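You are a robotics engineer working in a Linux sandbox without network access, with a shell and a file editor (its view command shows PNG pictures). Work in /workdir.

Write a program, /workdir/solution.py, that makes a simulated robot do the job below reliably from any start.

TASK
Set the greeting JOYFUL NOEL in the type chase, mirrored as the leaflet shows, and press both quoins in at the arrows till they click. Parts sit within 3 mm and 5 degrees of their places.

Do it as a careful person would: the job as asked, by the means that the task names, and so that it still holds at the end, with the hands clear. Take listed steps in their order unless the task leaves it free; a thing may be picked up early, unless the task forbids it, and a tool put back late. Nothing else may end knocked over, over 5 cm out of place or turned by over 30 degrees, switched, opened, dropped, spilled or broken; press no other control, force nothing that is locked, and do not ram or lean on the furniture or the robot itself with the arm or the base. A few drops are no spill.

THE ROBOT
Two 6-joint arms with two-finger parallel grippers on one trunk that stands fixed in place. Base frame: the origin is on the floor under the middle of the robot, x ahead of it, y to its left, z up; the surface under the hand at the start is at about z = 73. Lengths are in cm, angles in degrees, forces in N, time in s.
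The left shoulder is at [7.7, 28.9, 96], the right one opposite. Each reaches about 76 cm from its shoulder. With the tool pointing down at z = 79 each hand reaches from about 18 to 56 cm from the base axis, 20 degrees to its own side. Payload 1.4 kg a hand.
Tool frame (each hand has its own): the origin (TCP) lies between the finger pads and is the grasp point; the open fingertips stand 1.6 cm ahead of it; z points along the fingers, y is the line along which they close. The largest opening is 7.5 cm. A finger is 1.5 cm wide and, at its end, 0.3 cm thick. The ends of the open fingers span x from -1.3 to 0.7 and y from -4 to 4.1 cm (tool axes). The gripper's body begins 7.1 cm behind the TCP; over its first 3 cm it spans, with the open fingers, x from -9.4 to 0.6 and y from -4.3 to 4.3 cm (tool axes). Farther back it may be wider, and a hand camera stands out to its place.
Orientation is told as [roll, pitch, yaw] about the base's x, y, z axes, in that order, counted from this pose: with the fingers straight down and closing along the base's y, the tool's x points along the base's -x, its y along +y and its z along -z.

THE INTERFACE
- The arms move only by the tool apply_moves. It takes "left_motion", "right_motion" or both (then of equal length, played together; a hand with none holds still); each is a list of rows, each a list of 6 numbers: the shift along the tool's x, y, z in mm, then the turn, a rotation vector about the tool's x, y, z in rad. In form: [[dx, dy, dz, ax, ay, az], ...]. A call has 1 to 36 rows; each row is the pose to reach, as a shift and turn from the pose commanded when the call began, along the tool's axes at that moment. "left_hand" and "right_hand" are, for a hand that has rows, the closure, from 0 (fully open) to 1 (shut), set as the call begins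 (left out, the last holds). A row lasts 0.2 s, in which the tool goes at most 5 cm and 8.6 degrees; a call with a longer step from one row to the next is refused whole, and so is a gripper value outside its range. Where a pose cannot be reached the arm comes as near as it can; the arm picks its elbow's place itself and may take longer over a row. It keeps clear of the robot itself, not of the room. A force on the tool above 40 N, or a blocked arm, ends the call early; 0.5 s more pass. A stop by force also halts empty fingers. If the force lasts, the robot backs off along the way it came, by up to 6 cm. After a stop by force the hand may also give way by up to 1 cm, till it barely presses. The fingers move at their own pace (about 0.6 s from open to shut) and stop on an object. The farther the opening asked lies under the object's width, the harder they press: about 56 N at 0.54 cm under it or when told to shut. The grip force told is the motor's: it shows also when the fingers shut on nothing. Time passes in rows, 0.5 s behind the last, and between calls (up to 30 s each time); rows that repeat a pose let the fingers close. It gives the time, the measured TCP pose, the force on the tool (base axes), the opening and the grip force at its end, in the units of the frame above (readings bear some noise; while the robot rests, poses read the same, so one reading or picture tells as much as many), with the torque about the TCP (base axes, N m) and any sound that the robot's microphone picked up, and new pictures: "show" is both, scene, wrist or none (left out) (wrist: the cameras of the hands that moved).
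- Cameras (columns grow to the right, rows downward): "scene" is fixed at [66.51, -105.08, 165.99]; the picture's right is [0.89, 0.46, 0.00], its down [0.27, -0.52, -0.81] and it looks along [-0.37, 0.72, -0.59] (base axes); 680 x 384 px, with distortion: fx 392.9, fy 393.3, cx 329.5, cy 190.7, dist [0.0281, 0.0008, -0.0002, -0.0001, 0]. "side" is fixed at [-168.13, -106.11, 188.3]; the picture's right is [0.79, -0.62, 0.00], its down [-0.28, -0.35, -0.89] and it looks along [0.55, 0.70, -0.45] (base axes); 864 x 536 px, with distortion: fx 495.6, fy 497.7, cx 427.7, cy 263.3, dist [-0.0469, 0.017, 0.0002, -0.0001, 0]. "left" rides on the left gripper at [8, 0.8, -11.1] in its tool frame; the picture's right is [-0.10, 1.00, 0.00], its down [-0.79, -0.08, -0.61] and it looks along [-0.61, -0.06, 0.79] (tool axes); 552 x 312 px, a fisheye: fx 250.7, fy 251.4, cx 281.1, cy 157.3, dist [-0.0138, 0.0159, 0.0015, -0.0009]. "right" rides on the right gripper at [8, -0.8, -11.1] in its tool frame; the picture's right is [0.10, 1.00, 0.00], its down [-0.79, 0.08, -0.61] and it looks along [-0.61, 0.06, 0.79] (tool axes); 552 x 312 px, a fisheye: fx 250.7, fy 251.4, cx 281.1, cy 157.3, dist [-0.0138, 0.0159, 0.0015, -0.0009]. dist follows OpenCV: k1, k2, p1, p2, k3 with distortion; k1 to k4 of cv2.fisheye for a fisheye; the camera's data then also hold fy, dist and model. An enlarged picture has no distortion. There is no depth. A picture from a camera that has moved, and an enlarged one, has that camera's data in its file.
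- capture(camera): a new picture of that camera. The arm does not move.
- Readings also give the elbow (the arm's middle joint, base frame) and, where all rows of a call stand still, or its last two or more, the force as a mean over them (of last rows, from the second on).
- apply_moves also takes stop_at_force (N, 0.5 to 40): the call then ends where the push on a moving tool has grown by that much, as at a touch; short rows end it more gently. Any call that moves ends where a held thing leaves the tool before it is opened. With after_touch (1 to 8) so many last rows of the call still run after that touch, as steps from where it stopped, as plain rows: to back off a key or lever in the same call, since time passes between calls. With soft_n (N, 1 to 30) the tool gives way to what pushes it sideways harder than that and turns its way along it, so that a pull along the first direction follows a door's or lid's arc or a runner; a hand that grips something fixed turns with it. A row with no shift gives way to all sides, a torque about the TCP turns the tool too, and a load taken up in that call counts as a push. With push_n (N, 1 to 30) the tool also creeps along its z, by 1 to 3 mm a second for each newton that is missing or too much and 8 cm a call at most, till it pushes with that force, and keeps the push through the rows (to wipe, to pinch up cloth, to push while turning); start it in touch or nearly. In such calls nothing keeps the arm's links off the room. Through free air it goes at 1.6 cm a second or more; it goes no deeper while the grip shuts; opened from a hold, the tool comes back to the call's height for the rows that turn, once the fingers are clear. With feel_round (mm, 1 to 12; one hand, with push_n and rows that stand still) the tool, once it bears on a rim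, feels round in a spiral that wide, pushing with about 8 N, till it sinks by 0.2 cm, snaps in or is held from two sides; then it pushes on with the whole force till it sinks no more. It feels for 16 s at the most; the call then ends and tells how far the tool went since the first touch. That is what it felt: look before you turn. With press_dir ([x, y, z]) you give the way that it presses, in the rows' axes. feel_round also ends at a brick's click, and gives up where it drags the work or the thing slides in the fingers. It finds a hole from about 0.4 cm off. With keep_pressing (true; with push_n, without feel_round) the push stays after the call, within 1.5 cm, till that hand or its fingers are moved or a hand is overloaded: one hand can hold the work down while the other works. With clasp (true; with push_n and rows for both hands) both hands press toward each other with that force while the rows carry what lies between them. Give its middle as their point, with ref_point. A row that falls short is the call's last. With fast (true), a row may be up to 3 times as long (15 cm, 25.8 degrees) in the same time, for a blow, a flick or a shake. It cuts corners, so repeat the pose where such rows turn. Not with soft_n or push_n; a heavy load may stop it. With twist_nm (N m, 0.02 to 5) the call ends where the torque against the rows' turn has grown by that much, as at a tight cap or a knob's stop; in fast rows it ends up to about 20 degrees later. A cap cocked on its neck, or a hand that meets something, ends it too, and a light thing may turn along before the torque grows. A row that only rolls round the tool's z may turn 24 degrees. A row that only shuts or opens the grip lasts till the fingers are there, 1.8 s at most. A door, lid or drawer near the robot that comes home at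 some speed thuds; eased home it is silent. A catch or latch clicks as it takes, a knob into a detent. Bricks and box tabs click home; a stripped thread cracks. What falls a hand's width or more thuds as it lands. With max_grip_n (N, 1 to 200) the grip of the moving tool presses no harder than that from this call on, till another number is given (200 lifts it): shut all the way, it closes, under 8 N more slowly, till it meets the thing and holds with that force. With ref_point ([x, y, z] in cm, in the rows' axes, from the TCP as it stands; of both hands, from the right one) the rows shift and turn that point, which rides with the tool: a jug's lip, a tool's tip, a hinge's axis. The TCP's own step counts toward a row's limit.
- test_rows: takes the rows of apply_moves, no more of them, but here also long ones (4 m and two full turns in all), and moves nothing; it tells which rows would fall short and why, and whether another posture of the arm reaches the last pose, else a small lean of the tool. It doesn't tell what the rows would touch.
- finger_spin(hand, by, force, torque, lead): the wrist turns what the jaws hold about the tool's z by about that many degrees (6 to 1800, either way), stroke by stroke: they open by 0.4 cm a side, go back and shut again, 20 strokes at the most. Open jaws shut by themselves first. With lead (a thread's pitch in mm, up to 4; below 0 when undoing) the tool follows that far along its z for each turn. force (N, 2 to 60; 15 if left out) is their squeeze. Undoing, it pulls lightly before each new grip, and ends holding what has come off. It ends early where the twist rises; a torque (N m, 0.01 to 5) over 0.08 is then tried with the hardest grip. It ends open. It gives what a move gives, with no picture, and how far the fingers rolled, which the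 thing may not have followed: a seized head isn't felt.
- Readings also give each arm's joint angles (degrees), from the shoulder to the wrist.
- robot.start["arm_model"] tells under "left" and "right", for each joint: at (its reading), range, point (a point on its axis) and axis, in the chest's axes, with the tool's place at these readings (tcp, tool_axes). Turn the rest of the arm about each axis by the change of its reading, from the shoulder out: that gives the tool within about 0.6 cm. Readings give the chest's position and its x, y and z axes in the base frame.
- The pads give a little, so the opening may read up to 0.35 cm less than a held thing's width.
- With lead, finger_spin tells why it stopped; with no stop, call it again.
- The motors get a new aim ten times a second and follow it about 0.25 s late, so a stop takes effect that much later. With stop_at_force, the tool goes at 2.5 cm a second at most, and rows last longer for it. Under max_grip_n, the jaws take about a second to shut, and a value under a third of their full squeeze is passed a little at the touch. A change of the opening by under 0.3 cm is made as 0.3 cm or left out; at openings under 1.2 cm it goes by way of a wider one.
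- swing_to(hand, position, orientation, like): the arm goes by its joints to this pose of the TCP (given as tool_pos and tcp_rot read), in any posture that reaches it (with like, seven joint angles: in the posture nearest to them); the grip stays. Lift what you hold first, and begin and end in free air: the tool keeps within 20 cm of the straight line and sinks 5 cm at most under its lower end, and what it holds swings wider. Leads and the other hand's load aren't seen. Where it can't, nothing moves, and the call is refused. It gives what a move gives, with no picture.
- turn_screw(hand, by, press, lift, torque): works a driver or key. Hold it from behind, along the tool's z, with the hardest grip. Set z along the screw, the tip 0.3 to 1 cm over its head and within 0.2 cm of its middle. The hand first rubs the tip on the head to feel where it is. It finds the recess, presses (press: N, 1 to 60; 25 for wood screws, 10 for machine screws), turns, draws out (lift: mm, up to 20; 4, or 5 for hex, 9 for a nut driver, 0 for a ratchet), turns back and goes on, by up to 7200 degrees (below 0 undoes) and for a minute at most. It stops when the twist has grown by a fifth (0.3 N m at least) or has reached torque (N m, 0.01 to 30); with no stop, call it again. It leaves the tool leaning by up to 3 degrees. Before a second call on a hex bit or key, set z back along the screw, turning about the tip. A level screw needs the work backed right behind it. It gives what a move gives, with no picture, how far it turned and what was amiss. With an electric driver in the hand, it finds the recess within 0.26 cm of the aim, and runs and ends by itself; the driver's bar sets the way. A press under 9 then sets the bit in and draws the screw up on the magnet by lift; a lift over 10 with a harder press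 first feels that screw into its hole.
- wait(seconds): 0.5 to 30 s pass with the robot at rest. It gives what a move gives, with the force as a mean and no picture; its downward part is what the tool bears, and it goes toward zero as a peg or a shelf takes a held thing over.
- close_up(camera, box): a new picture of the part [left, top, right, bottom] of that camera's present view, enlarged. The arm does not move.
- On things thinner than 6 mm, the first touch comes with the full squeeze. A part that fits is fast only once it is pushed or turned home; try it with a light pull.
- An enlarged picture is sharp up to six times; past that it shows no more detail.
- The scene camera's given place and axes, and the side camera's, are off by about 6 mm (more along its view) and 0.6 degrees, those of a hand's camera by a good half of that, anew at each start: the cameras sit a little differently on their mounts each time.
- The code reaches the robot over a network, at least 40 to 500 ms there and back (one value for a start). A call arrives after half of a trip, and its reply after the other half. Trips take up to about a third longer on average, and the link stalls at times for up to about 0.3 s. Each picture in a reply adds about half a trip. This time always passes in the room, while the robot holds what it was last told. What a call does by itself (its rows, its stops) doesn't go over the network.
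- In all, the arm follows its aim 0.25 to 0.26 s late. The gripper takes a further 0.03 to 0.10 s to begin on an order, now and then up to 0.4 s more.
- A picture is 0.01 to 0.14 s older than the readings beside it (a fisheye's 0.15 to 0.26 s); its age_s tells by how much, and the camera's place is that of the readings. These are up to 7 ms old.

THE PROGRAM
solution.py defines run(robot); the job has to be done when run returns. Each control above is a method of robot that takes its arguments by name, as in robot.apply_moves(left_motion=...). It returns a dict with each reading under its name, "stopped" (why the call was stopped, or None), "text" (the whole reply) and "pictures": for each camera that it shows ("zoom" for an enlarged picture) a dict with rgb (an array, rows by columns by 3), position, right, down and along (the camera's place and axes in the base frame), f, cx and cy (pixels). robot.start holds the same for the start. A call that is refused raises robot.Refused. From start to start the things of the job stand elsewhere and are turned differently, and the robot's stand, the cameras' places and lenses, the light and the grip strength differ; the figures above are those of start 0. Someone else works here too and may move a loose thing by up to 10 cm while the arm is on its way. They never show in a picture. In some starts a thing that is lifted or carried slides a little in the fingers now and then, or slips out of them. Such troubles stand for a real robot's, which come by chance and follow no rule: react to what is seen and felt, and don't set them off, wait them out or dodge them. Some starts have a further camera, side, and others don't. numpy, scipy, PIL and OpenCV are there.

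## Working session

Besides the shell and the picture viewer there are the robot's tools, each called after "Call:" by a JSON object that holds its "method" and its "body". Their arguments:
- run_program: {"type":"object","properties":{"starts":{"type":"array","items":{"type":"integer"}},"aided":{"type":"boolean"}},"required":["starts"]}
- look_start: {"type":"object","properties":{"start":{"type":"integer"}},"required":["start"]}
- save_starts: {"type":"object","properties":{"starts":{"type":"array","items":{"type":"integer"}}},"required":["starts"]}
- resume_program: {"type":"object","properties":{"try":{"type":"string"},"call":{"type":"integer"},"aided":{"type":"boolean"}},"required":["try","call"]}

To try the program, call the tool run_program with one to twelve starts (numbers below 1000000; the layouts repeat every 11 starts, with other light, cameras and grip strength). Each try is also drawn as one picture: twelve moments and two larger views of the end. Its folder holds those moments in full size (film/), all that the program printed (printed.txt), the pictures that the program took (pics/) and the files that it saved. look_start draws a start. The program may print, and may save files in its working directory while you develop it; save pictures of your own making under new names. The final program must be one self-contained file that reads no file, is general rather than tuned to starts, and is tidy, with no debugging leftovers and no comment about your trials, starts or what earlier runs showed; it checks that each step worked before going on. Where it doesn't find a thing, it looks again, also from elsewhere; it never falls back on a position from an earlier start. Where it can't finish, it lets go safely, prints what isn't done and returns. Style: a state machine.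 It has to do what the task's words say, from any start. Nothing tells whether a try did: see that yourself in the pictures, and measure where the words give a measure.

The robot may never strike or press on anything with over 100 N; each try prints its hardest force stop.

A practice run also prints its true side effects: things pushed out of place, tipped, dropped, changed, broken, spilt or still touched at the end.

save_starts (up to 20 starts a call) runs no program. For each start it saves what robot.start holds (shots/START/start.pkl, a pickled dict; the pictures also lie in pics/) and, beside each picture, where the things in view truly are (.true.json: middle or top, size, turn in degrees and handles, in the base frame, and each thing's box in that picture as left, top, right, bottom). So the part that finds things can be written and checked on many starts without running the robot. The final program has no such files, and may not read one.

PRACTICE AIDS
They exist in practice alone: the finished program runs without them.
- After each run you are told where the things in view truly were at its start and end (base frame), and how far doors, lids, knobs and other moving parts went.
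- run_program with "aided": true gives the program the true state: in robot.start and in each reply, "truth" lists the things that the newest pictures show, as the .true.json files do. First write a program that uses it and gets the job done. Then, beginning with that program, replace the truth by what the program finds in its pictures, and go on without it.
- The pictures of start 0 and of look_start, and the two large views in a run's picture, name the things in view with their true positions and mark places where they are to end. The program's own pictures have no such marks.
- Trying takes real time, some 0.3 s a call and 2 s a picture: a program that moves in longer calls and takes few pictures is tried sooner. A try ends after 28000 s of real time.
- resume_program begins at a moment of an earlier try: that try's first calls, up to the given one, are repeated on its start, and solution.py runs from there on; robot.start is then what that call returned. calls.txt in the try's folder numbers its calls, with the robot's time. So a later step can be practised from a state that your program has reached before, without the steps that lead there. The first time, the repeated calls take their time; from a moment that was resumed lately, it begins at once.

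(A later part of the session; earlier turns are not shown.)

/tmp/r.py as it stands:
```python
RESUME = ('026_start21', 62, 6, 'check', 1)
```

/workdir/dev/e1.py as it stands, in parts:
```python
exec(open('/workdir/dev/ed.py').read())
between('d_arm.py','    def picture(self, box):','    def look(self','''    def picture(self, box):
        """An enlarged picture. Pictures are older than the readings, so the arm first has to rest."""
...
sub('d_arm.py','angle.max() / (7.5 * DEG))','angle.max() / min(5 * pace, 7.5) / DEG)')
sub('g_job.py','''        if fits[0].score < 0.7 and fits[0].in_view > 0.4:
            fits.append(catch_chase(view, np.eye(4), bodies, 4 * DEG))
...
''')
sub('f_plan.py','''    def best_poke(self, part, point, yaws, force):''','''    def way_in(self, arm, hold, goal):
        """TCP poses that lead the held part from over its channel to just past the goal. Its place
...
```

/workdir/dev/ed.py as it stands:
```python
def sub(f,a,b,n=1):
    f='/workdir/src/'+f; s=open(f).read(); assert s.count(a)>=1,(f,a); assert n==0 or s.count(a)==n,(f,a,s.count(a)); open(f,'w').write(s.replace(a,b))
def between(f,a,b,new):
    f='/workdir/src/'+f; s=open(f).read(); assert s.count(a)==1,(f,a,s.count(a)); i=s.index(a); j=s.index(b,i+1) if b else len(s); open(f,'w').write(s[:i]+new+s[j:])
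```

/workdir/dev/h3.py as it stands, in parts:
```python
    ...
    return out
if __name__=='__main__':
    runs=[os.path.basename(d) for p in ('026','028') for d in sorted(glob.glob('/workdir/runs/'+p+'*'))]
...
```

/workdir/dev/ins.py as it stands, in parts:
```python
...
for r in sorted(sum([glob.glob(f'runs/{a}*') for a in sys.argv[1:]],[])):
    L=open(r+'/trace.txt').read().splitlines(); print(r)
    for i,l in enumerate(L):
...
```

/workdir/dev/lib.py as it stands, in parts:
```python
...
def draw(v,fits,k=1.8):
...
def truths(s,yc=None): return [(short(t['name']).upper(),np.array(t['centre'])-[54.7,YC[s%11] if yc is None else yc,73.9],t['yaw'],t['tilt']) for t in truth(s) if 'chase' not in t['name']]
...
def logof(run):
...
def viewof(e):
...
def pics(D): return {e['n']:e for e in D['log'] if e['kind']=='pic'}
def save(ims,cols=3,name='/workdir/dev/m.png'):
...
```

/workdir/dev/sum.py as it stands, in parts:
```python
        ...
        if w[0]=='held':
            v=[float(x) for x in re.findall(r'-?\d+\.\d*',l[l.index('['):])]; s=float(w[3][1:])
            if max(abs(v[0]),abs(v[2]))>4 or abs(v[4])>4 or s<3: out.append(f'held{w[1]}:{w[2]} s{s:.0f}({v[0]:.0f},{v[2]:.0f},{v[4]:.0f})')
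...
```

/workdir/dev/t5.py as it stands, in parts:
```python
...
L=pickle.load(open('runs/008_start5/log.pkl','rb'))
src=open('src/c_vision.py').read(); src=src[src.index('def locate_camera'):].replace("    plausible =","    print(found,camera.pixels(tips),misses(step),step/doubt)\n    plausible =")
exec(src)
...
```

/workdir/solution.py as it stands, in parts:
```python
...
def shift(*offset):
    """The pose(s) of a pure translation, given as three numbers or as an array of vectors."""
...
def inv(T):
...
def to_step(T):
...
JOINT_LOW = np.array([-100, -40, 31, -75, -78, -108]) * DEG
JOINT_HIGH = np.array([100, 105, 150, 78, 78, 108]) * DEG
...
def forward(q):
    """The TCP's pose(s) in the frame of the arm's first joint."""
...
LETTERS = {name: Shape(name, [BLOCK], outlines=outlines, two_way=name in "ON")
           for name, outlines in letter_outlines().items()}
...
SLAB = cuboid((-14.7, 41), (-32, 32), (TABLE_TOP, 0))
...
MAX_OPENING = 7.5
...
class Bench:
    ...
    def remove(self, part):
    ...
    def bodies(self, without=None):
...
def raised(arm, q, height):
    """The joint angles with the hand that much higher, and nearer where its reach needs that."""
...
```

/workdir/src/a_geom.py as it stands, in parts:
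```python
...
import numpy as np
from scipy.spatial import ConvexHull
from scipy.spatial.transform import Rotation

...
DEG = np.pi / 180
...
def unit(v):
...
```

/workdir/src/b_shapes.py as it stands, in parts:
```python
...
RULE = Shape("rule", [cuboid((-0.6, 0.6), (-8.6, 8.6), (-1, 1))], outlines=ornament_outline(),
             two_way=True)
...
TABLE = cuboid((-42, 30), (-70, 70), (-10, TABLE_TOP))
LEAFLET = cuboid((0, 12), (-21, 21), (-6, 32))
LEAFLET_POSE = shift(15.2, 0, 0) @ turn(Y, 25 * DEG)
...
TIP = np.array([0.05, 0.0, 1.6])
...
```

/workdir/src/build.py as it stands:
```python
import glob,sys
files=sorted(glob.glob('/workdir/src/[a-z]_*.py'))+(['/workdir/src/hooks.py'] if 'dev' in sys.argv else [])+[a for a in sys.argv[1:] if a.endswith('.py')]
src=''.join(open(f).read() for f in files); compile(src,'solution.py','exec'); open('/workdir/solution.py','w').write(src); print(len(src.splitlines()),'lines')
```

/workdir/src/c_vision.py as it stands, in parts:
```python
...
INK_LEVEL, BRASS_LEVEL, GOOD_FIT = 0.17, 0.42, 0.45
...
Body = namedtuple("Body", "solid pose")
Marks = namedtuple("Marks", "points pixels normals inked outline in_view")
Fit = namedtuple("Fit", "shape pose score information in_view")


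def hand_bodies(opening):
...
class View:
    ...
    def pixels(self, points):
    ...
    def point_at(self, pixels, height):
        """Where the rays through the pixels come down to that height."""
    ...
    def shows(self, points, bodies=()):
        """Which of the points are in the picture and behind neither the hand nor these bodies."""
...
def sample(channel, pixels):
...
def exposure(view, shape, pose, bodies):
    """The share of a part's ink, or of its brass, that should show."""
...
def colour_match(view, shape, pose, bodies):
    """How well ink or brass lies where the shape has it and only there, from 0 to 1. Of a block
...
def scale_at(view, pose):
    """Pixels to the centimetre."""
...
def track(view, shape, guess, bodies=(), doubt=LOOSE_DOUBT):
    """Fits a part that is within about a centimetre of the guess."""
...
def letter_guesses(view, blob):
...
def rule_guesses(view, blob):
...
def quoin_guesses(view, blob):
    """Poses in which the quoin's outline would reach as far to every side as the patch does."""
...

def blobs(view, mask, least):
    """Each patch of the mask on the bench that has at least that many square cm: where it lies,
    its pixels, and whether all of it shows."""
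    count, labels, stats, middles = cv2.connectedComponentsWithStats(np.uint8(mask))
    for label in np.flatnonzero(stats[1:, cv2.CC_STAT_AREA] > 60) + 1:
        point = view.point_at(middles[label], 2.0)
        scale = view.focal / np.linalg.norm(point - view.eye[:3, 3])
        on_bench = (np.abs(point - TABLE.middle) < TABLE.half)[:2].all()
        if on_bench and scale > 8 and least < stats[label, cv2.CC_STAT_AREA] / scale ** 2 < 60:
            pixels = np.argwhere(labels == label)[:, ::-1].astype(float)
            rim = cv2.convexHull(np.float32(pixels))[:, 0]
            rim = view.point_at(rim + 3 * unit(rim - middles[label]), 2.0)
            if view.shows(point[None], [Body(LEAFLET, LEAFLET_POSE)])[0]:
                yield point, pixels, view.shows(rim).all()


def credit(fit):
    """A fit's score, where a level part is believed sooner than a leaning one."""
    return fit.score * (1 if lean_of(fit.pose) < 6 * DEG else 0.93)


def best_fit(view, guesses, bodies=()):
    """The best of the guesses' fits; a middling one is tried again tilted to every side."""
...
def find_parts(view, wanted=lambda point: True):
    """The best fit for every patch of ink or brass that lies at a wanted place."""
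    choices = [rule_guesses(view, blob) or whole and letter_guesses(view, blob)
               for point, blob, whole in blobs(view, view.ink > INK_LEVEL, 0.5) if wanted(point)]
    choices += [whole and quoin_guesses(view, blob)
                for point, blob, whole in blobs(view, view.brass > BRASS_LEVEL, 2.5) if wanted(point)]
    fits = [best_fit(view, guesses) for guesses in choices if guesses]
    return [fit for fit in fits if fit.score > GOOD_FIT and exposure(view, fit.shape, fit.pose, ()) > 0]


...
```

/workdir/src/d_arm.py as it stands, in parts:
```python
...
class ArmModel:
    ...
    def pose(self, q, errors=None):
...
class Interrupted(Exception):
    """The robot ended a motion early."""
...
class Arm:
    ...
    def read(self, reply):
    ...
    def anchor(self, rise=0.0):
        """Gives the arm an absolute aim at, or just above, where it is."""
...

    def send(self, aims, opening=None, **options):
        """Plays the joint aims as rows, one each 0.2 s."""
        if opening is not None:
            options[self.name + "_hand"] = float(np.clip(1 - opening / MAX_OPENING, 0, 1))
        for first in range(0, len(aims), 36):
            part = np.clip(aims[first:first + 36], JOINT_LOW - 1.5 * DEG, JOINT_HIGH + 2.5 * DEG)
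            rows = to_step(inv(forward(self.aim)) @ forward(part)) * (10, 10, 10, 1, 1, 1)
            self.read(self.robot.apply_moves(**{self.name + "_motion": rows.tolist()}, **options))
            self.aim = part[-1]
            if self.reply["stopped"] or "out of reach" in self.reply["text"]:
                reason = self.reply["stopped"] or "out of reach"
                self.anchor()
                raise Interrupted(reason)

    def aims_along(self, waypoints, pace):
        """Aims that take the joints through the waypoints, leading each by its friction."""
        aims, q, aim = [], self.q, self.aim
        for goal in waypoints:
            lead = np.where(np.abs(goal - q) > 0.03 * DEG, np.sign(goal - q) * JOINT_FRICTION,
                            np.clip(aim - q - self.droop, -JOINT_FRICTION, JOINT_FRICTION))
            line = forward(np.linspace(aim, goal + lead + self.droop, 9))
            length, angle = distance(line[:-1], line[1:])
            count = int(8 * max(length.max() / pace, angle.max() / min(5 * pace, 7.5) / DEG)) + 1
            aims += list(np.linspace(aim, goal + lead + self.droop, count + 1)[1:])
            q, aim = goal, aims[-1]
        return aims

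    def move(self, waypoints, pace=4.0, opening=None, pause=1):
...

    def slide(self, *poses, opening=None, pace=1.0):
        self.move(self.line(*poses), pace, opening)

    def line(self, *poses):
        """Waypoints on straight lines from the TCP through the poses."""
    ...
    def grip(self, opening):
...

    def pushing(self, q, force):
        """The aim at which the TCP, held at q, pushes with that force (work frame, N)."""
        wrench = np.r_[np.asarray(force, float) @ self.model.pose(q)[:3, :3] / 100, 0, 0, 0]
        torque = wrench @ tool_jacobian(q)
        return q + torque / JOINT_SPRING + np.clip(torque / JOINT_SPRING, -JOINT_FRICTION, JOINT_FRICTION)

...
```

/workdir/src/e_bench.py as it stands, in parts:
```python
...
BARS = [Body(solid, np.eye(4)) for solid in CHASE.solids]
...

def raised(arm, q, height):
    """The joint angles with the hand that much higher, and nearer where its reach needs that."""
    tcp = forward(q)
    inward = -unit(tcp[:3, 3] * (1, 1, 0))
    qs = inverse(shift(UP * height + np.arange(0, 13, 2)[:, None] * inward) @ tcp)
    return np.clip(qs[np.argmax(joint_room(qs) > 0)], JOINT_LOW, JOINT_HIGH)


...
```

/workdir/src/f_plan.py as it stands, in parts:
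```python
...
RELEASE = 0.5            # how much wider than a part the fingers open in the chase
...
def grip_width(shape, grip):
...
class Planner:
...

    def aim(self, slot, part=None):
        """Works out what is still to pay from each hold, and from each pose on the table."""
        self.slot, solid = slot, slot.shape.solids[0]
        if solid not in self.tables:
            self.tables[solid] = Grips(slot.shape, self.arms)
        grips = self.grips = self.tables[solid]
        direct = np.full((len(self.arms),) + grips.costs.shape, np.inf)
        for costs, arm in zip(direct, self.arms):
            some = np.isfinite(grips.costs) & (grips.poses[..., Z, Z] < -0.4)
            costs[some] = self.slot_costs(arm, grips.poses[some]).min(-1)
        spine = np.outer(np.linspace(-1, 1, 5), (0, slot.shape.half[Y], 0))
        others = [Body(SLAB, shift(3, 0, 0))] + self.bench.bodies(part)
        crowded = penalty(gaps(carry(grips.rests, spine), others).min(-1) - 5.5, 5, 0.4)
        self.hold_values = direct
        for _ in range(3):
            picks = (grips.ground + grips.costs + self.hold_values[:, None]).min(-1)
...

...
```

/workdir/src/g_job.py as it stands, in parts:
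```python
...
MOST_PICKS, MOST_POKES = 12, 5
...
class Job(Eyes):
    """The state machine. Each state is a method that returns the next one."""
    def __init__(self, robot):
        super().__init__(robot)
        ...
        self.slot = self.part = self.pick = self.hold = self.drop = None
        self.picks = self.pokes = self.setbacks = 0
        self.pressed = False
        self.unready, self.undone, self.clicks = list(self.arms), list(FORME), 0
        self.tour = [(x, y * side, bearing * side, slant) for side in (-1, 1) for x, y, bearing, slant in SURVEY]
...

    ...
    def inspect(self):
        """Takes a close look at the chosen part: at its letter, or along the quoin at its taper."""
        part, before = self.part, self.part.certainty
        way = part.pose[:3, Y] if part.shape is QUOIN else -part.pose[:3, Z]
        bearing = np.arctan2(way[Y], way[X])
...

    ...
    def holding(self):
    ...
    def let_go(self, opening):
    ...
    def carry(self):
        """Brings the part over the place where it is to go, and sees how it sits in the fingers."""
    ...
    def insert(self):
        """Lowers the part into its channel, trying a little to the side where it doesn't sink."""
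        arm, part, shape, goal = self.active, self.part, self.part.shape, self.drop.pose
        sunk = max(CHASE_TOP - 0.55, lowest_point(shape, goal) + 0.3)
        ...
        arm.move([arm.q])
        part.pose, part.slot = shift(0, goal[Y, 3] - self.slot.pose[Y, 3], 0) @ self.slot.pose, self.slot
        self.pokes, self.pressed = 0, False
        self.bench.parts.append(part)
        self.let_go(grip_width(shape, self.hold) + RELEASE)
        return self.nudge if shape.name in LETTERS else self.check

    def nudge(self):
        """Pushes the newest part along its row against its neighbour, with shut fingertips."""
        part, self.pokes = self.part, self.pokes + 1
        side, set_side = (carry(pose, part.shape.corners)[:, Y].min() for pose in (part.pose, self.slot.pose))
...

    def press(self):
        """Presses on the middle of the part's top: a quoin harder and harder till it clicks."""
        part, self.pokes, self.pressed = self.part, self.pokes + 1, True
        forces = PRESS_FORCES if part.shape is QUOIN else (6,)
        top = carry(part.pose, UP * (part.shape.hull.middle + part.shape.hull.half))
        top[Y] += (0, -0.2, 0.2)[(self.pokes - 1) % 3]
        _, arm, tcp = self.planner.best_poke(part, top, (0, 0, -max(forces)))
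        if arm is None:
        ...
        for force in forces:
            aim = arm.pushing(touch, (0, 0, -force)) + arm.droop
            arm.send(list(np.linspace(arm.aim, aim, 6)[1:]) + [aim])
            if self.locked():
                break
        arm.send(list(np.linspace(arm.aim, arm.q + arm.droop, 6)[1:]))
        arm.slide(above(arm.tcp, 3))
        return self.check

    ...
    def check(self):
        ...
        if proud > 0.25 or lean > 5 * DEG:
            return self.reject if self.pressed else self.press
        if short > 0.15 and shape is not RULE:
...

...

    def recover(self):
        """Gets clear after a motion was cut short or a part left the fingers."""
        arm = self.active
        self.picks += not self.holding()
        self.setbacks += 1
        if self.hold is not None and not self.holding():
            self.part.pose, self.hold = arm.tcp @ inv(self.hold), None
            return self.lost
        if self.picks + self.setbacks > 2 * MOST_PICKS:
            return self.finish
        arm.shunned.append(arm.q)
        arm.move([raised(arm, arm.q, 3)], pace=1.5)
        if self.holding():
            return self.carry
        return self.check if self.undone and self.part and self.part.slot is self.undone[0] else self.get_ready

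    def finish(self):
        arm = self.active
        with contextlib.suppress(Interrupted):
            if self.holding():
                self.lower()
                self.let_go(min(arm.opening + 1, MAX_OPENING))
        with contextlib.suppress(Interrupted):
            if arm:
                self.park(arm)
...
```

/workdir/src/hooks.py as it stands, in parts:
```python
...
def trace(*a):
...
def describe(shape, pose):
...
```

```bash
cd /workdir; cat dev/pr.py; python dev/pr.py 028_start7702 | cut -c1-180 | head -30;  python dev/pr.py 028_start2203 | cut -c1-180 | head -24
```

```text
exec(open('/workdir/dev/lib.py').read())
def att(T): return 'y%.0f p%.0f r%.0f' % (np.degrees(np.arctan2(-T[0, 1], T[1, 1])), np.degrees(np.arctan2(-T[2, 0], -T[2, 2])), np.degrees(np.arcsin(T[2, 1])))
for r in sorted(sum([glob.glob(f'runs/{a}*') for a in sys.argv[1:]],[])):
    L=[e for e in logof(r)['log'] if e['kind']=='move']
    for st,g in itertools.groupby(L,key=lambda e:e['state']):
        g=list(g)
        if st=='press' and max(e['force'][2] for e in g)>9:
            k=next(i for i,e in enumerate(g) if e['force'][2]>8); tip=lambda e:carry(e['tcp'],TIP)
            print(r[5:],'%.0f'%g[0]['t'],g[k]['arm'][0],att(g[k]['tcp']),tip(g[k-2]),tip(g[k-1]),tip(g[k]),tip(g[-2]),[e['force'] for e in g if 'heard' in e['text']])
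028_start7702 1079 r y0 p25 r0 [ 4.14 -7.54  3.75] [ 4.44 -7.43  3.53] [ 4.13 -7.48  3.09] [ 4.11 -7.34  3.52] []
028_start7702 1104 r y-0 p24 r-0 [ 4.24 -8.13  3.84] [ 4.26 -8.09  3.46] [ 4.04 -8.24  3.15] [ 4.12 -8.16  3.28] [[-1.1, -0.5, 19.0]]
028_start7702 1606 r y0 p9 r-0 [-3.31 -7.5   3.99] [-3.29 -7.52  3.31] [-3.5  -7.69  3.07] [-3.36 -7.77  3.2 ] [[1.6, -0.3, 19.3]]
028_start2203 619 r y0 p35 r0 [ 3.97 -7.65  4.07] [ 4.38 -7.57  3.56] [ 4.13 -7.34  3.2 ] [ 3.24 -7.6   1.92] []
028_start2203 638 r y0 p30 r-0 [ 4.2  -8.24  3.91] [ 4.53 -8.06  3.52] [ 4.22 -8.16  3.2 ] [ 4.45 -8.24  3.35] [[-1.2, -0.8, 18.6]]
028_start2203 1138 r y-0 p20 r-0 [-3.16 -7.78  4.15] [-3.13 -7.79  3.43] [-3.32 -7.91  3.27] [-3.24 -7.88  3.34] [[0.8, 0.6, 19.0]]
```

```bash
cd /workdir; cat > dev/r5.py <<'EOF'
exec(open('/workdir/dev/lib.py').read())
P=pics(logof(sys.argv[1])); ims=[]
for n in map(int,sys.argv[2:]):
    v=viewof(P[n]); fits=[]
    for point, blob, whole in blobs(v, v.ink > INK_LEVEL, 0.5):
        if point[X]>7.5 and 0<point[Y]<22:
            g=rule_guesses(v,blob); f=best_fit(v,g) if g else None
            print(n,point.round(1),len(blob),whole,len(g),f and ('%.2f'%f.score,'%.2f'%colour_match(v,RULE,f.pose,()),f.pose[:3,3].round(1), '%.2f'%best_fit(v,g,BARS).score))
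            if f: fits.append(f)
    im=draw(v,fits,min(2.2,200/np.quantile(v.grey,.98))); im[v.ink>INK_LEVEL]=(255,0,0); cv2.putText(im,'#%d'%n,(5,18),0,.6,(0,255,255),2); ims.append(im)
save(ims)
EOF
python dev/r5.py 028_start7702 15 26 29 42 43 59
```

```text
26 [11.  17.6  2. ] 162 True 0 None
```

View /workdir/dev/m.png

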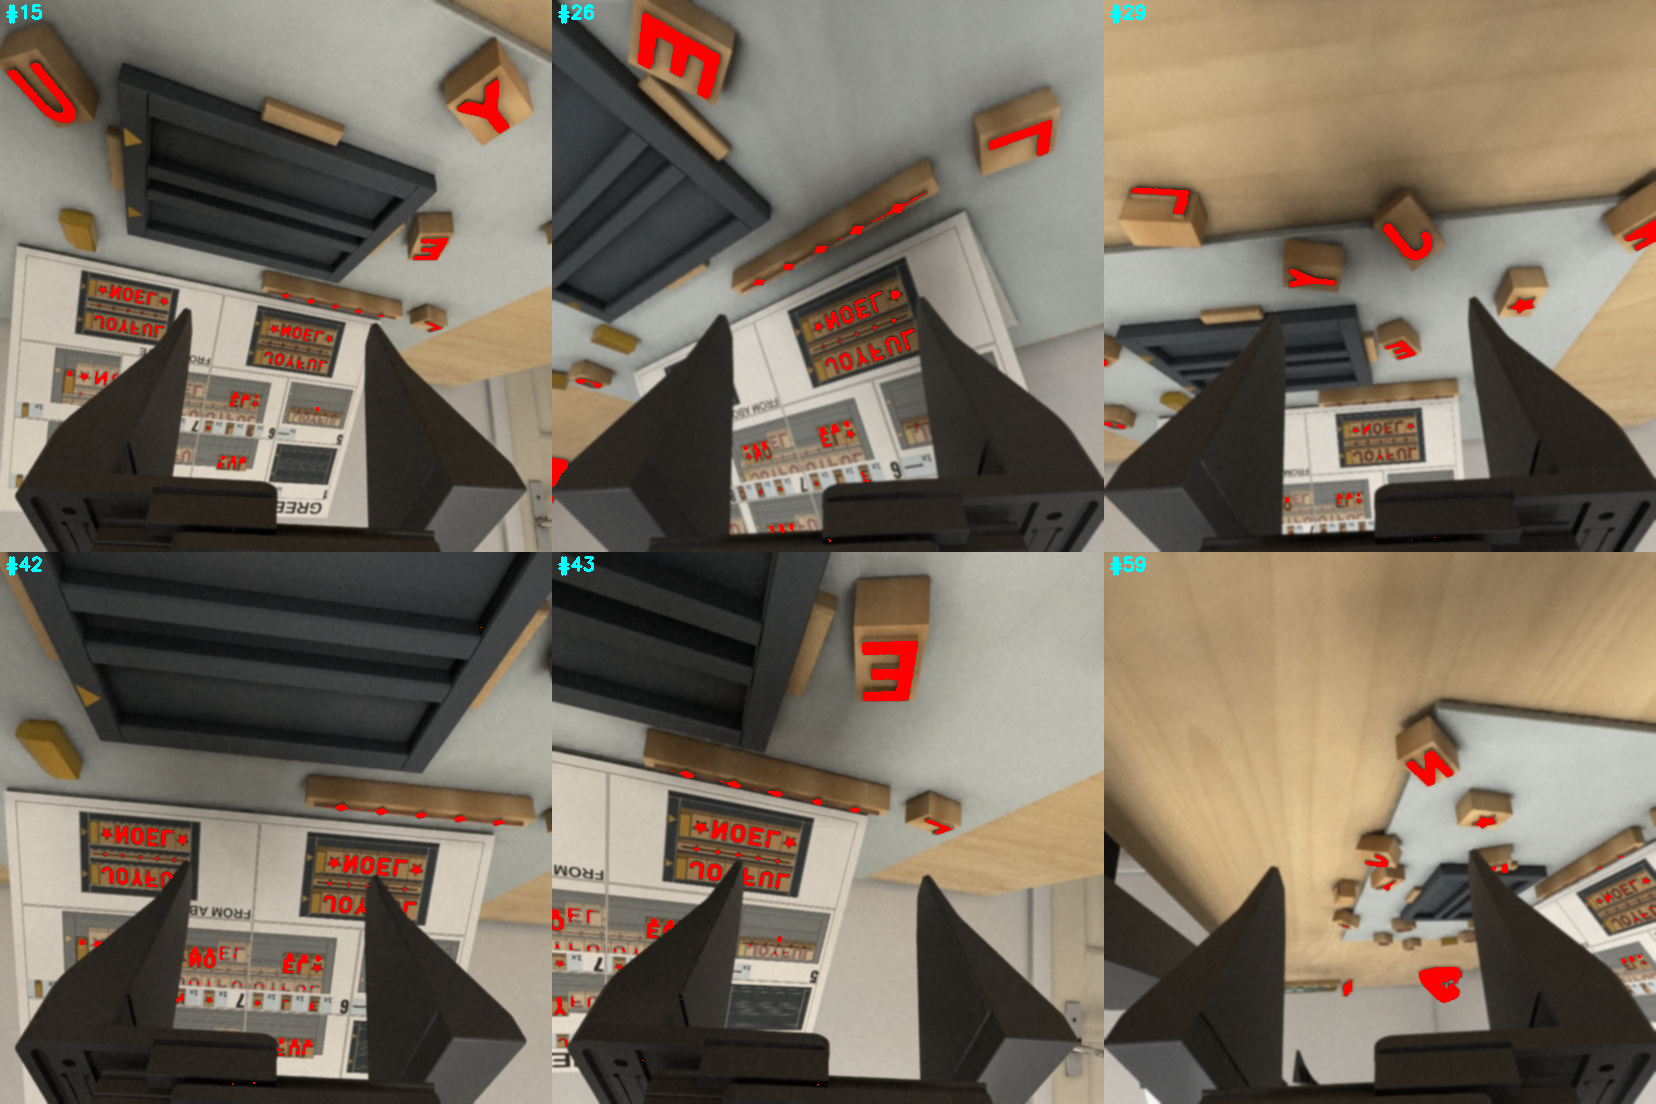

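```bash
cd /workdir; python - <<'EOF'
exec(open('/workdir/dev/lib.py').read())
for r,t0,t1 in (('028_start7702',1079,1098),('028_start2203',619,633)):
    for e in logof(r)['log']:
        if e['kind']=='move' and t0<e['t']<t1: print(r[9:],'%.1f'%e['t'],carry(e['tcp'],TIP),e['force'],(e['q']/DEG).round(1),((e['aims'][-1]-e['q'])/DEG).round(1),e['opening'])
# ink along the rule
for r in sorted(glob.glob('runs/028*')):
    D=logof(r); P=pics(D); T=[p[1] for n in sorted(P) for p in P[n]['parts'] if p[0]=='rule' and not p[3]][-1]; out=[]
    for n in range(10,28):
        v=viewof(P[n])
        if exposure(v,RULE,T,())>.95 and v.focal<500 and scale_at(v,T)>8:
            f=track(v,RULE,T); ys=np.array([-7.2,-4.5,-1.5,1.5,4.5,7.2]); pts=carry(f.pose,np.c_[0*ys,ys,0*ys+1.3]); side=carry(f.pose,np.c_[0*ys+.45,ys,0*ys+1.0])
            out.append('%d:s%.1f px%.0f %.2f/%.2f'%(n,f.score,scale_at(v,T),sample(v.ink,v.pixels(pts)).min(),np.median(sample(v.ink,v.pixels(side)))))
    print(r[9:],*out)
EOF
```

```text
7702 1080.6 [ 4.01 -7.71  4.09] [-6.7, -2.8, 0.3] [22.4 65.2 47.5 45.3  9.  18.9] [-0.1  0.7 -0.3 -0.5 -0.2 -0.1] 0.0
7702 1081.8 [ 4.07 -7.42  3.65] [-7.0, -3.5, 0.8] [22.7 65.5 48.  44.1  9.2 18.9] [-0.1  0.6 -1.2  0.5 -0.4 -0.2] 0.0
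7702 1083.0 [ 4.14 -7.54  3.75] [-1.5, 0.0, -0.6] [22.4 65.5 47.9 44.2  8.7 18.9] [-0.2  0.7 -1.5  1.   0.  -0.1] 0.0
7702 1084.6 [ 4.44 -7.43  3.53] [4.1, 2.0, 0.2] [22.4 65.9 47.8 43.3  8.8 18.9] [ 0.1  1.  -0.2  0.   0.2 -0.1] 0.0
7702 1086.6 [ 4.13 -7.48  3.09] [-3.5, -1.3, 10.6] [22.4 66.4 47.4 44.   8.5 18.9] [-0.2  4.7  2.6  3.7 -0.7 -0.1] 0.0
7702 1088.6 [ 3.9  -7.43  2.9 ] [0.5, 0.8, 18.1] [22.4 66.2 48.3 43.6  8.1 18.9] [-0.2  7.7  3.3  6.6 -0.6 -0.2] 0.0
7702 1090.5 [ 3.6  -7.59  2.54] [-1.8, -0.9, 24.3] [22.3 67.1 46.9 45.3  8.  18.9] [-0.2  9.4  6.2  7.3 -0.9 -0.2] 0.0
7702 1092.6 [ 3.32 -7.68  1.88] [-0.6, 1.5, 30.1] [22.3 67.7 47.2 45.2  7.8 18.8] [-0.2 11.6  7.5  9.9 -1.1 -0.2] 0.0
7702 1094.6 [ 3.23 -7.68  1.77] [-1.2, 0.9, 34.9] [22.3 67.6 47.6 45.   7.8 18.9] [-0.3 13.7  8.2 11.8 -1.3 -0.2] 0.0
7702 1096.4 [ 4.11 -7.34  3.52] [4.7, 2.0, 0.3] [22.4 65.1 49.3 42.7  8.1 18.9] [-0.1  2.7 -2.3  2.4 -0.4 -0. ] 0.0
2203 620.3 [ 3.97 -7.65  4.07] [-0.3, -1.2, -0.4] [28.6 61.9 57.5 31.1 16.2 26.6] [-0.   0.8 -0.8  0.4 -0.3 -0.1] 0.0
2203 621.7 [ 4.38 -7.57  3.56] [-1.2, -0.5, 0.3] [28.5 62.9 56.9 30.1 16.3 26.6] [-0.1  0.6  0.2 -0.  -0.3  0.1] 0.0
2203 623.6 [ 4.13 -7.34  3.2 ] [-0.5, 0.7, 12.1] [28.7 63.2 56.9 30.1 15.9 26.6] [-0.   4.9  2.9  6.4 -1.6  0. ] 0.0
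2203 625.4 [ 3.72 -7.32  2.85] [0.8, 0.4, 18.6] [28.9 63.4 57.1 30.7 15.9 26.6] [-0.2  7.6  4.4  9.5 -2.8 -0. ] 0.0
2203 627.2 [ 3.5  -7.52  2.43] [0.4, 0.0, 24.9] [28.8 63.8 57.1 31.1 15.8 26.5] [ 0.  10.1  6.1 12.8 -3.7  0.1] 0.0
2203 629.0 [ 3.24 -7.6   1.92] [0.4, 0.6, 31.9] [28.8 64.  57.5 30.9 15.8 26.5] [-0.  12.7  7.3 16.6 -4.8  0.1] 0.0
2203 632.1 [ 4.87 -7.2   3.65] [4.3, 1.8, -0.3] [28.7 62.6 58.1 27.2 16.8 26.7] [ 0.2 16.1  7.9 22.9 -6.5 -0.2] 0.0
start1101
start2203 26:s0.0 px10 -0.11/-0.11
start3305 11:s0.7 px9 0.06/-0.03 24:s0.5 px12 0.09/0.06 25:s0.9 px15 0.28/-0.01
start4407 22:s0.0 px9 -0.09/-0.07 23:s0.0 px10 -0.08/-0.07 24:s0.6 px13 0.09/-0.04
start5509 11:s0.4 px9 -0.02/-0.04 14:s0.4 px8 0.00/0.06 24:s0.5 px12 0.11/0.04 25:s0.9 px15 0.24/-0.02
start6600 22:s0.5 px9 -0.04/0.03 23:s0.9 px12 0.23/-0.06
start7702 12:s0.5 px9 0.04/0.06 15:s0.2 px9 0.00/0.05 20:s0.5 px9 0.05/0.05 26:s0.6 px13 0.09/0.03
start8804 24:s0.0 px8 -0.10/-0.09 27:s0.0 px11 -0.10/-0.09
```

```bash
cd /workdir; python - <<'EOF'
exec(open('/workdir/dev/lib.py').read())
import re
rows=[]
for r in sorted(glob.glob('runs/02[5-8]*')):
    L=[e for e in logof(r)['log'] if e['kind']=='move']; T=open(r+'/trace.txt').read().splitlines()
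    chk=[[float(x) for x in re.findall(r'-?\d+\.\d*',T[i-1][T[i-1].index('['):])] for i,l in enumerate(T) if l.startswith('PRESS') and 'quoin' in T[i-1]]
    G=[list(g) for st,g in itertools.groupby(L,key=lambda e:e['state']) if st=='press']
    G=[g for g in G if max(e['force'][2] for e in g)>9 and abs(carry(g[-2]['tcp'],TIP)[1]+7.8)<1.2]
    for c,g in zip(chk,G):
        k=next(i for i,e in enumerate(g) if e['force'][2]>8); t=carry(g[k]['tcp'],TIP); F=[e['force'][2] for e in g if 'heard' in e['text']]
        rows.append((t[1],'%s y%.1f lean%.0f tip(%.2f,%.2f,%.2f) %s'%(r[5:8]+r[14:],c[1],c[3],*t,F)))
for _,s in sorted(rows): print(s)
EOF
```

```text
02618 y-0.7 lean0 tip(4.21,-8.30,3.02) [17.5]
0287702 y-1.3 lean0 tip(4.04,-8.24,3.15) [19.0]
0284407 y-0.7 lean-0 tip(4.09,-8.22,2.93) [18.4]
0282203 y-1.0 lean-0 tip(4.22,-8.16,3.20) [18.6]
02618 y-0.5 lean-0 tip(-3.22,-8.09,3.05) [16.7]
02622 y-0.3 lean-0 tip(-3.63,-7.94,2.91) [18.4]
0281101 y-0.6 lean-1 tip(4.21,-7.94,3.03) [17.9]
02617 y-0.1 lean2 tip(-3.35,-7.94,3.13) [17.4]
02512 y-0.3 lean-1 tip(3.92,-7.94,3.10) [19.0]
02620 y-0.2 lean-1 tip(-3.23,-7.93,3.13) [18.5]
0282203 y0.1 lean0 tip(-3.32,-7.91,3.27) [19.0]
0286600 y-0.1 lean-0 tip(-3.67,-7.91,2.99) [19.4]
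0288804 y0.2 lean1 tip(-3.62,-7.87,2.72) [18.8]
02512 y-0.4 lean-1 tip(-3.71,-7.82,3.07) [18.7]
0285509 y0.1 lean-1 tip(-3.25,-7.80,3.16) [19.5]
02619 y0.1 lean-1 tip(-3.22,-7.80,2.95) [16.6]
02515 y-0.3 lean-1 tip(-3.54,-7.79,2.73) []
02620 y-0.2 lean-1 tip(4.29,-7.78,3.15) [19.2]
0285509 y0.1 lean0 tip(4.26,-7.78,3.21) [20.7]
02513 y-0.3 lean-1 tip(4.44,-7.78,3.08) [25.2]
02622 y-0.6 lean-1 tip(4.21,-7.77,2.95) [20.0]
02513 y-0.0 lean-1 tip(-3.57,-7.76,3.05) [18.0]
02515 y-0.4 lean-0 tip(-3.69,-7.76,2.75) [18.0]
0281101 y0.2 lean-0 tip(-3.58,-7.72,3.00) [17.3]
02616 y0.2 lean0 tip(-3.68,-7.70,2.91) [18.4]
0287702 y2.5 lean1 tip(-3.50,-7.69,3.07) [19.3]
0284407 y4.0 lean2 tip(-3.16,-7.69,2.83) [17.5]
02623 y-0.3 lean-0 tip(4.25,-7.69,3.08) [20.0]
02515 y-0.5 lean-0 tip(-3.63,-7.69,2.73) []
02616 y-0.4 lean-0 tip(4.08,-7.68,2.98) [17.6]
02515 y-0.2 lean-1 tip(-3.56,-7.67,2.78) []
02619 y-0.6 lean-1 tip(4.06,-7.66,2.85) [18.2]
0283305 y1.1 lean0 tip(-3.62,-7.65,2.94) [18.3]
02617 y-0.3 lean-1 tip(4.08,-7.62,3.13) [18.7]
0286600 y2.3 lean-0 tip(4.12,-7.62,3.03) [19.3]
02623 y0.5 lean0 tip(-3.57,-7.60,3.01) [18.0]
02512 y0.8 lean0 tip(-3.54,-7.57,2.97) []
02515 y-0.2 lean-0 tip(-3.73,-7.56,2.78) []
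02515 y0.7 lean0 tip(-3.48,-7.52,2.69) []
0283305 y0.1 lean-1 tip(4.10,-7.49,2.92) [18.7]
02515 y-0.1 lean-1 tip(-3.58,-7.49,2.73) []
0288804 y0.7 lean2 tip(4.17,-7.48,2.85) [22.7]
0287702 y2.3 lean-0 tip(4.13,-7.48,3.09) []
02513 y1.3 lean-0 tip(3.85,-7.45,3.07) []
02515 y2.0 lean-0 tip(4.18,-7.40,2.85) [17.4]
02721 y1.8 lean0 tip(4.19,-7.34,2.91) [18.6]
0282203 y1.7 lean2 tip(4.13,-7.34,3.20) []
```

```bash
cd /workdir; cat > /tmp/e4.py <<'EOF'
exec(open('/workdir/dev/ed.py').read())
sub('g_job.py', "        top[Y] += (0, -0.2, 0.2)[(self.pokes - 1) % 3]\n",
    "        top[Y] = min(top[Y], self.slot.pose[Y, 3]) - (0.15, 0.35, 0.0)[self.presses % 3]\n        self.presses += 1\n")
sub('g_job.py', "part, self.pokes, self.pressed = self.part, self.pokes + 1, True", "part, self.pokes = self.part, self.pokes + 1")
sub('g_job.py', "self.pokes, self.pressed = 0, False", "self.pokes = self.presses = 0")
sub('g_job.py', "self.reject if self.pressed else", "self.reject if self.presses else")
sub('g_job.py', '''        self.picks = self.pokes = self.setbacks = 0
        self.pressed = False
''', '''        self.picks = self.pokes = self.presses = self.setbacks = 0
''')
between('c_vision.py', "def blobs(view, mask, least):", "def credit", '''def patches(view, mask):
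    """The mask's patches that lie on the bench, near enough to be made out."""
    count, labels, stats, middles = cv2.connectedComponentsWithStats(np.uint8(mask))
    for label in np.flatnonzero(stats[1:, cv2.CC_STAT_AREA] > 8) + 1:
        point = view.point_at(middles[label], 2.0)
        scale = view.focal / np.linalg.norm(point - view.eye[:3, 3])
        area = stats[label, cv2.CC_STAT_AREA] / scale ** 2
        on_bench = (np.abs(point - TABLE.middle) < TABLE.half)[:2].all()
        if on_bench and scale > 8 and area < 60 and view.shows(point[None], [Body(LEAFLET, LEAFLET_POSE)])[0]:
            pixels = np.argwhere(labels == label)[:, ::-1].astype(float)
            rim = cv2.convexHull(np.float32(pixels))[:, 0]
            rim = view.point_at(rim + 3 * unit(rim - middles[label]), 2.0)
            yield Patch(point, pixels, area, view.shows(rim).all())


def dotted_lines(specks):
    """The pixels of each group of specks, as the rule's diamonds look where its line is too faint."""
    groups = fclusterdata([speck.point for speck in specks], 4.8, "distance") if len(specks) > 2 else []
    return [np.concatenate([speck.pixels for speck, own in zip(specks, groups) if own == group])
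            for group, count in Counter(groups).items() if count > 2]


''')
between('c_vision.py', "    choices = [rule_guesses(view, blob) or whole", "    fits = [best_fit(view, guesses)", '''    ink, brass = [[patch for patch in patches(view, mask) if wanted(patch.point)]
                  for mask in (view.ink > INK_LEVEL, view.brass > BRASS_LEVEL)]
    choices = [rule_guesses(view, patch.pixels) or patch.whole and letter_guesses(view, patch.pixels)
               for patch in ink if patch.area > 0.5 and len(patch.pixels) > 60]
    choices += [rule_guesses(view, line) for line in dotted_lines([patch for patch in ink if patch.area < 1.3])]
    choices += [quoin_guesses(view, patch.pixels) for patch in brass if patch.area > 2.5 and patch.whole]
''')
sub('c_vision.py', 'Fit = namedtuple("Fit", "shape pose score information in_view")\n', 'Fit = namedtuple("Fit", "shape pose score information in_view")\nPatch = namedtuple("Patch", "point pixels area whole")\n')
sub('a_geom.py', "from scipy.spatial import ConvexHull\n", "from scipy.cluster.hierarchy import fclusterdata\nfrom scipy.spatial import ConvexHull\n")
EOF
python /tmp/e4.py; cat > dev/r6.py <<'EOF'
exec(open('/workdir/dev/lib.py').read())
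from multiprocessing import Pool
def one(r):
    cv2.setNumThreads(1); P=pics(logof(r)); s=int(r.split('start')[1]); T=[t for t in truths(s) if t[0]=='RULE'][0]; out=[]
    for n in range(3,28 if s!=7702 else 70):
        v=viewof(P[n])
        if v.focal>500 or n<14: continue
        ink=list(patches(v,v.ink>INK_LEVEL))
        for tag,G in (('L',[rule_guesses(v,p.pixels) for p in ink if p.area>.5]),('d',[rule_guesses(v,l) for l in dotted_lines([p for p in ink if p.area<1.3])])):
            for g in G:
                if g:
                    f=best_fit(v,g); e=np.linalg.norm(f.pose[:2,3]-T[1][:2])
                    if f.score>.3: out.append('%d%s%.2f%s'%(n,tag,f.score,'' if e<1 else '(off%.1f)'%e))
    return r[5:8]+r[14:]+' '+' '.join(out)
if __name__=='__main__':
    for l in Pool(2).map(one,sorted(glob.glob('runs/02[568]*')),1): print(l)
EOF
time python dev/r6.py
```

```text
02512 24L0.84 25L0.95
02513 14L0.41(off3.0) 21d0.30 27d0.54
02514 26L0.86 26d0.86 27L0.88
02515 14d0.50 25d0.53 26L0.86
02616 19L0.47(off1.7) 25L0.92
02617 23d0.64 24d0.95 25L0.96
02618 25L0.80 26L0.64
02619 22d0.38 23L0.69(off1.1) 24L0.58 25L0.98
02620 22d0.89 24d0.58 25L0.91
02621 24L0.89 25L0.95
02622 23L0.93 24L1.00
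02623 21d0.81(off1.1) 22d0.43 23L0.84 24L0.95
0281101 23d0.51 24L0.82 25L0.78
0282203 24L0.87 25L0.94
0283305 14d0.31(off2.7) 24d0.48 25L0.90
0284407 23L0.74 24L0.64
0285509 19L0.44 24d0.50 25L0.89
0286600 23L0.92 24L0.95
0287702 14d0.36 20d0.47 22d0.98 26d0.57 27d0.45 36d0.31 42d0.59 43d0.49(off4.7) 45d0.44 64d0.43
0288804 25d0.64 26L0.92
real	0m8.747s
user	0m14.861s
sys	0m0.914s
```

```bash
cd /workdir; cat > /tmp/e5.py <<'EOF'
exec(open('/workdir/dev/ed.py').read())
sub('d_arm.py', '''    def pushing(self, q, force):''', '''    def ramp(self, aim):
        """Shifts the aim gently, to build up a push or to take it back."""
        self.send(list(np.linspace(self.aim, aim, 9)[1:]) + [aim])

    def pushing(self, q, force):''')
sub('g_job.py', '''            aim = arm.pushing(touch, (0, 0, -force)) + arm.droop
            arm.send(list(np.linspace(arm.aim, aim, 6)[1:]) + [aim])
''', '''            arm.ramp(arm.pushing(touch, (0, 0, -force)) + arm.droop)
''')
sub('g_job.py', "        arm.send(list(np.linspace(arm.aim, arm.q + arm.droop, 6)[1:]))\n", "        arm.ramp(touch + arm.droop)\n")
between('d_arm.py', "    def send(self, aims", "    def aims_along", '''    def send(self, aims, opening=None):
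        """Plays the joint aims as rows, one each 0.2 s."""
        hand = {} if opening is None else {self.name + "_hand": float(np.clip(1 - opening / MAX_OPENING, 0, 1))}
        for first in range(0, len(aims), 36):
            part = np.clip(aims[first:first + 36], JOINT_LOW - 1.5 * DEG, JOINT_HIGH + 2.5 * DEG)
            rows = to_step(inv(forward(self.aim)) @ forward(part)) * (10, 10, 10, 1, 1, 1)
            try:
                self.read(self.robot.apply_moves(**{self.name + "_motion": rows.tolist()}, **hand))
                trouble = self.reply["stopped"] or "out of reach" in self.reply["text"]
            except self.robot.Refused as refusal:
                trouble = refusal
            if trouble:
                self.anchor()
                raise Interrupted(trouble)
            self.aim = part[-1]

''')
sub('d_arm.py', '''    def slide(self, *poses, opening=None, pace=1.0):
        self.move(self.line(*poses), pace, opening)''', '''    def slide(self, *poses, pace=1.0):
        self.move(self.line(*poses), pace)''')
sub('f_plan.py', "def aim(self, slot, part=None):", "def aim(self, slot):")
sub('f_plan.py', "[Body(SLAB, shift(3, 0, 0))] + self.bench.bodies(part)", "[Body(SLAB, shift(3, 0, 0))] + self.bench.bodies()")
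sub('g_job.py', '''        part.pose, part.slot = shift(0, goal[Y, 3] - self.slot.pose[Y, 3], 0) @ self.slot.pose, self.slot
        self.pokes = self.presses = 0
        self.bench.parts.append(part)
        self.let_go(grip_width(shape, self.hold) + RELEASE)
        return self.nudge if shape.name in LETTERS else self.check
''', '''        self.enter(goal)
        self.let_go(grip_width(shape, self.hold) + RELEASE)
        return self.nudge if shape.name in LETTERS else self.check

    def enter(self, pose):
        """Records the part as standing in its slot's channel, level with that pose."""
        self.part.pose = shift(0, pose[Y, 3] - self.slot.pose[Y, 3], 0) @ self.slot.pose
        self.part.slot, self.pokes, self.presses = self.slot, 0, 0
        self.bench.parts.append(self.part)
''')
sub('g_job.py', "arm, part, shape, goal = self.active, self.part, self.part.shape, self.drop.pose", "arm, shape, goal = self.active, self.part.shape, self.drop.pose")
between('g_job.py', "    def recover(self):", "    def finish(self):", '''    def recover(self):
        """Gets clear after a motion was cut short or a part left the fingers."""
        arm = self.active
        self.picks += not self.holding()
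        self.setbacks += 1
        if self.picks + self.setbacks > 2 * MOST_PICKS:
            return self.finish
        arm.shunned.append(arm.q)
        arm.move([raised(arm, arm.q, 3)], pace=1.5)
        if self.hold is not None:
            return self.carry if self.holding() else self.dropped
        return self.check if self.part and self.part.slot is self.undone[0] else self.get_ready

    def dropped(self):
        """A part that has left the fingers is looked for under them, first in its channel."""
        pose, self.hold = self.active.tcp @ inv(self.hold), None
        self.bench.remove(self.part)
        self.part.pose, self.part.slot = pose, None
        if np.hypot(*(pose - self.slot.pose)[:2, 3]) < 2 and pose[Z, Z] > 0.9:
            self.enter(pose)
            return self.check
        return self.lost

''')
EOF
python /tmp/e5.py; python src/build.py; python - <<'EOF'
import ast,re,collections
src=open('/workdir/solution.py').read(); t=ast.parse(src)
words=collections.Counter(re.findall(r'[A-Za-z_]\w*',src))
names=set()
for n in ast.walk(t):
    if isinstance(n,(ast.FunctionDef,ast.ClassDef)): names.add(n.name)
    if isinstance(n,ast.Name) and isinstance(n.ctx,ast.Store): names.add(n.id)
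    if isinstance(n,ast.Attribute) and isinstance(n.ctx,ast.Store): names.add(n.attr)
print([n for n in names if words[n]<2])
for f in ast.walk(t):
    if isinstance(f,ast.FunctionDef):
        st={n.id for n in ast.walk(f) if isinstance(n,ast.Name) and isinstance(n.ctx,ast.Store)}|{a.arg for a in f.args.args}
        ld={n.id for n in ast.walk(f) if isinstance(n,ast.Name) and isinstance(n.ctx,ast.Load)}
        u=st-ld-{'_','self'}
        if u: print(f.name,u)
print([(i+1,len(l)) for i,l in enumerate(src.splitlines()) if len(l)>115])
EOF
grep -n "CARRY\|INSERT" runs/028_start1101/trace.txt | head -8; grep -n " 1[89][0-9]\.\| 2[01][0-9]\." runs/028_start1101/calls.txt | tr '\n' ';'
```

```text
1961 lines
[]
patches {'count'}
raised {'arm'}
inspect {'before'}
note_check {'pose'}
[(1484, 116), (1488, 120)]
9:CARRY t173 #28 
12:INSERT t178 #30 L(3.66,6.52,1.55|-90 t0) (3.5,6.5,1.1 y0 p29 r-0) cost 0.0
26:CARRY t216 #32 
34:CARRY t252 #34 
37:INSERT t259 #36 U(3.66,3.92,1.55|-90 t0) (3.1,3.9,1.2 y-0 p30 r0) cost 0.1
51:CARRY t302 #38 
54:INSERT t308 #40 F(3.66,1.32,1.55|-90 t0) (3.2,1.3,1.2 y0 p31 r-0) cost 0.2
68:CARRY t348 #42 
101:101 184.0 s apply_moves;102:102 185.0 s apply_moves;103:103 186.2 s apply_moves;104:104 188.2 s apply_moves;105:105 189.5 s apply_moves;106:106 191.1 s apply_moves;107:107 192.9 s apply_moves;108:108 195.3 s apply_moves;109:109 197.0 s apply_moves;110:110 198.0 s wait;111:111 198.1 s close_up;112:112 204.6 s apply_moves;113:113 208.2 s apply_moves;114:114 209.3 s wait;115:115 209.4 s close_up;116:116 210.9 s apply_moves;117:117 212.6 s apply_moves;118:118 214.1 s apply_moves;119:119 215.9 s apply_moves;
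```

```bash
cd /workdir; cat > /tmp/e6.py <<'EOF'
exec(open('/workdir/dev/ed.py').read())
sub('c_vision.py', "    count, labels, stats, middles = cv2", "    _, labels, stats, middles = cv2")
sub('e_bench.py', "def raised(arm, q, height):", "def raised(q, height):")
sub('e_bench.py', "raised(arm, ", "raised(", 0)
sub('g_job.py', "raised(arm, ", "raised(", 0)
sub('g_job.py', "        part, before = self.part, self.part.certainty\n", "        part = self.part\n")
EOF
python /tmp/e6.py; cat > dev/inject.py <<'EOF'

# ---- development: let go of parts to practise the recovery
_travel0, CARRIES = Job.travel, [0]
def _travel(job, arm, goal, opening=None, load=None):
    if load is not None:
        CARRIES[0] += 1
        share = DROPS.get(CARRIES[0])
        if share is not None:
            _travel0(job, arm, goal if share == 1 else raised(arm.q + share * (goal - arm.q), 1), opening, load)
            trace('   *** let go', describe(job.part.shape, arm.tcp @ inv(job.hold)))
            arm.grip(min(arm.opening + 1.2, 7.5)); arm.grip(0)
            raise Interrupted('test')
    _travel0(job, arm, goal, opening, load)
Job.travel = _travel
EOF
echo "RESUME = ('028_start1101', 31, 1, 'choose', 7); DROPS = {1: .5, 3: 1, 5: 1, 7: .75, 9: 1, 11: .5, 13: 1, 15: 1}" > /tmp/r.py; python src/build.py dev /tmp/r.py dev/shim.py dev/inject.py
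```

```text
2104 lines
```

Call:
{"method": "resume_program", "body": {"try": "028_start1101", "call": 111}}

```text
start 1101: the program ran to its end; ended at 361 s after 83 calls; force stops 0; side effects: none; picture: runs/029_start1101/film.png
truly, at the start (base frame, cm): letter j type block middle [39.0, 3.8, 74.9], turned -52.0 degrees; letter o type block middle [45.1, -10.5, 75.1], turned -178.0 degrees; letter y type block middle [46.9, 21.1, 75.1], turned -87.0 degrees; letter f type block middle [54.6, -22.7, 75.1], turned -29.0 degrees; letter u type block middle [46.1, -21.9, 75.1], turned 65.0 degrees; letter l type block middle [42.0, 12.5, 75.1], turned -62.0 degrees; star type block middle [38.4, -28.4, 74.6], turned 0.0 degrees; letter n type block middle [42.1, -2.4, 75.1], turned -118.0 degrees; letter o type block middle [62.1, -35.7, 74.7], turned 28.0 degrees; letter e type block middle [43.6, 31.2, 74.7], turned 163.0 degrees; letter l type block middle [63.2, -22.0, 75.1], turned -108.0 degrees; star type block middle [69.8, 24.2, 75.1], turned -110.0 degrees; ornament rule middle [57.8, 27.2, 75.1], turned -64.0 degrees; brass quoin middle [66.6, -9.9, 74.7], turned -162.0 degrees; brass quoin middle [66.4, -27.9, 74.7], turned 109.0 degrees
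truly, at the end (base frame, cm): letter j type block middle [38.9, 3.8, 74.9], turned -52.0 degrees; letter o type block middle [45.1, -10.5, 75.1], turned -179.0 degrees; letter y type block middle [46.9, 21.1, 75.1], turned -87.0 degrees; letter f type block middle [58.2, -0.7, 76.1], turned -90.0 degrees; letter u type block middle [58.4, 2.8, 75.6], turned -90.0 degrees; letter l type block middle [58.4, 5.4, 75.6], turned -90.0 degrees; star type block middle [38.4, -28.4, 74.6], turned 0.0 degrees; letter n type block middle [42.1, -2.4, 75.1], turned -118.0 degrees; letter o type block middle [62.1, -35.7, 74.7], turned 28.0 degrees; letter e type block middle [43.6, 31.2, 74.7], turned 163.0 degrees; letter l type block middle [63.2, -22.0, 75.1], turned -108.0 degrees; star type block middle [69.8, 24.2, 75.1], turned -110.0 degrees; ornament rule middle [57.8, 27.2, 75.1], turned -64.0 degrees; brass quoin middle [66.6, -9.9, 74.7], turned -162.0 degrees; brass quoin middle [66.4, -27.9, 74.7], turned 108.0 degrees
Not done: F (far row), Y (far row), O (far row), J (far row), quoin (far row), rule (middle row)
```

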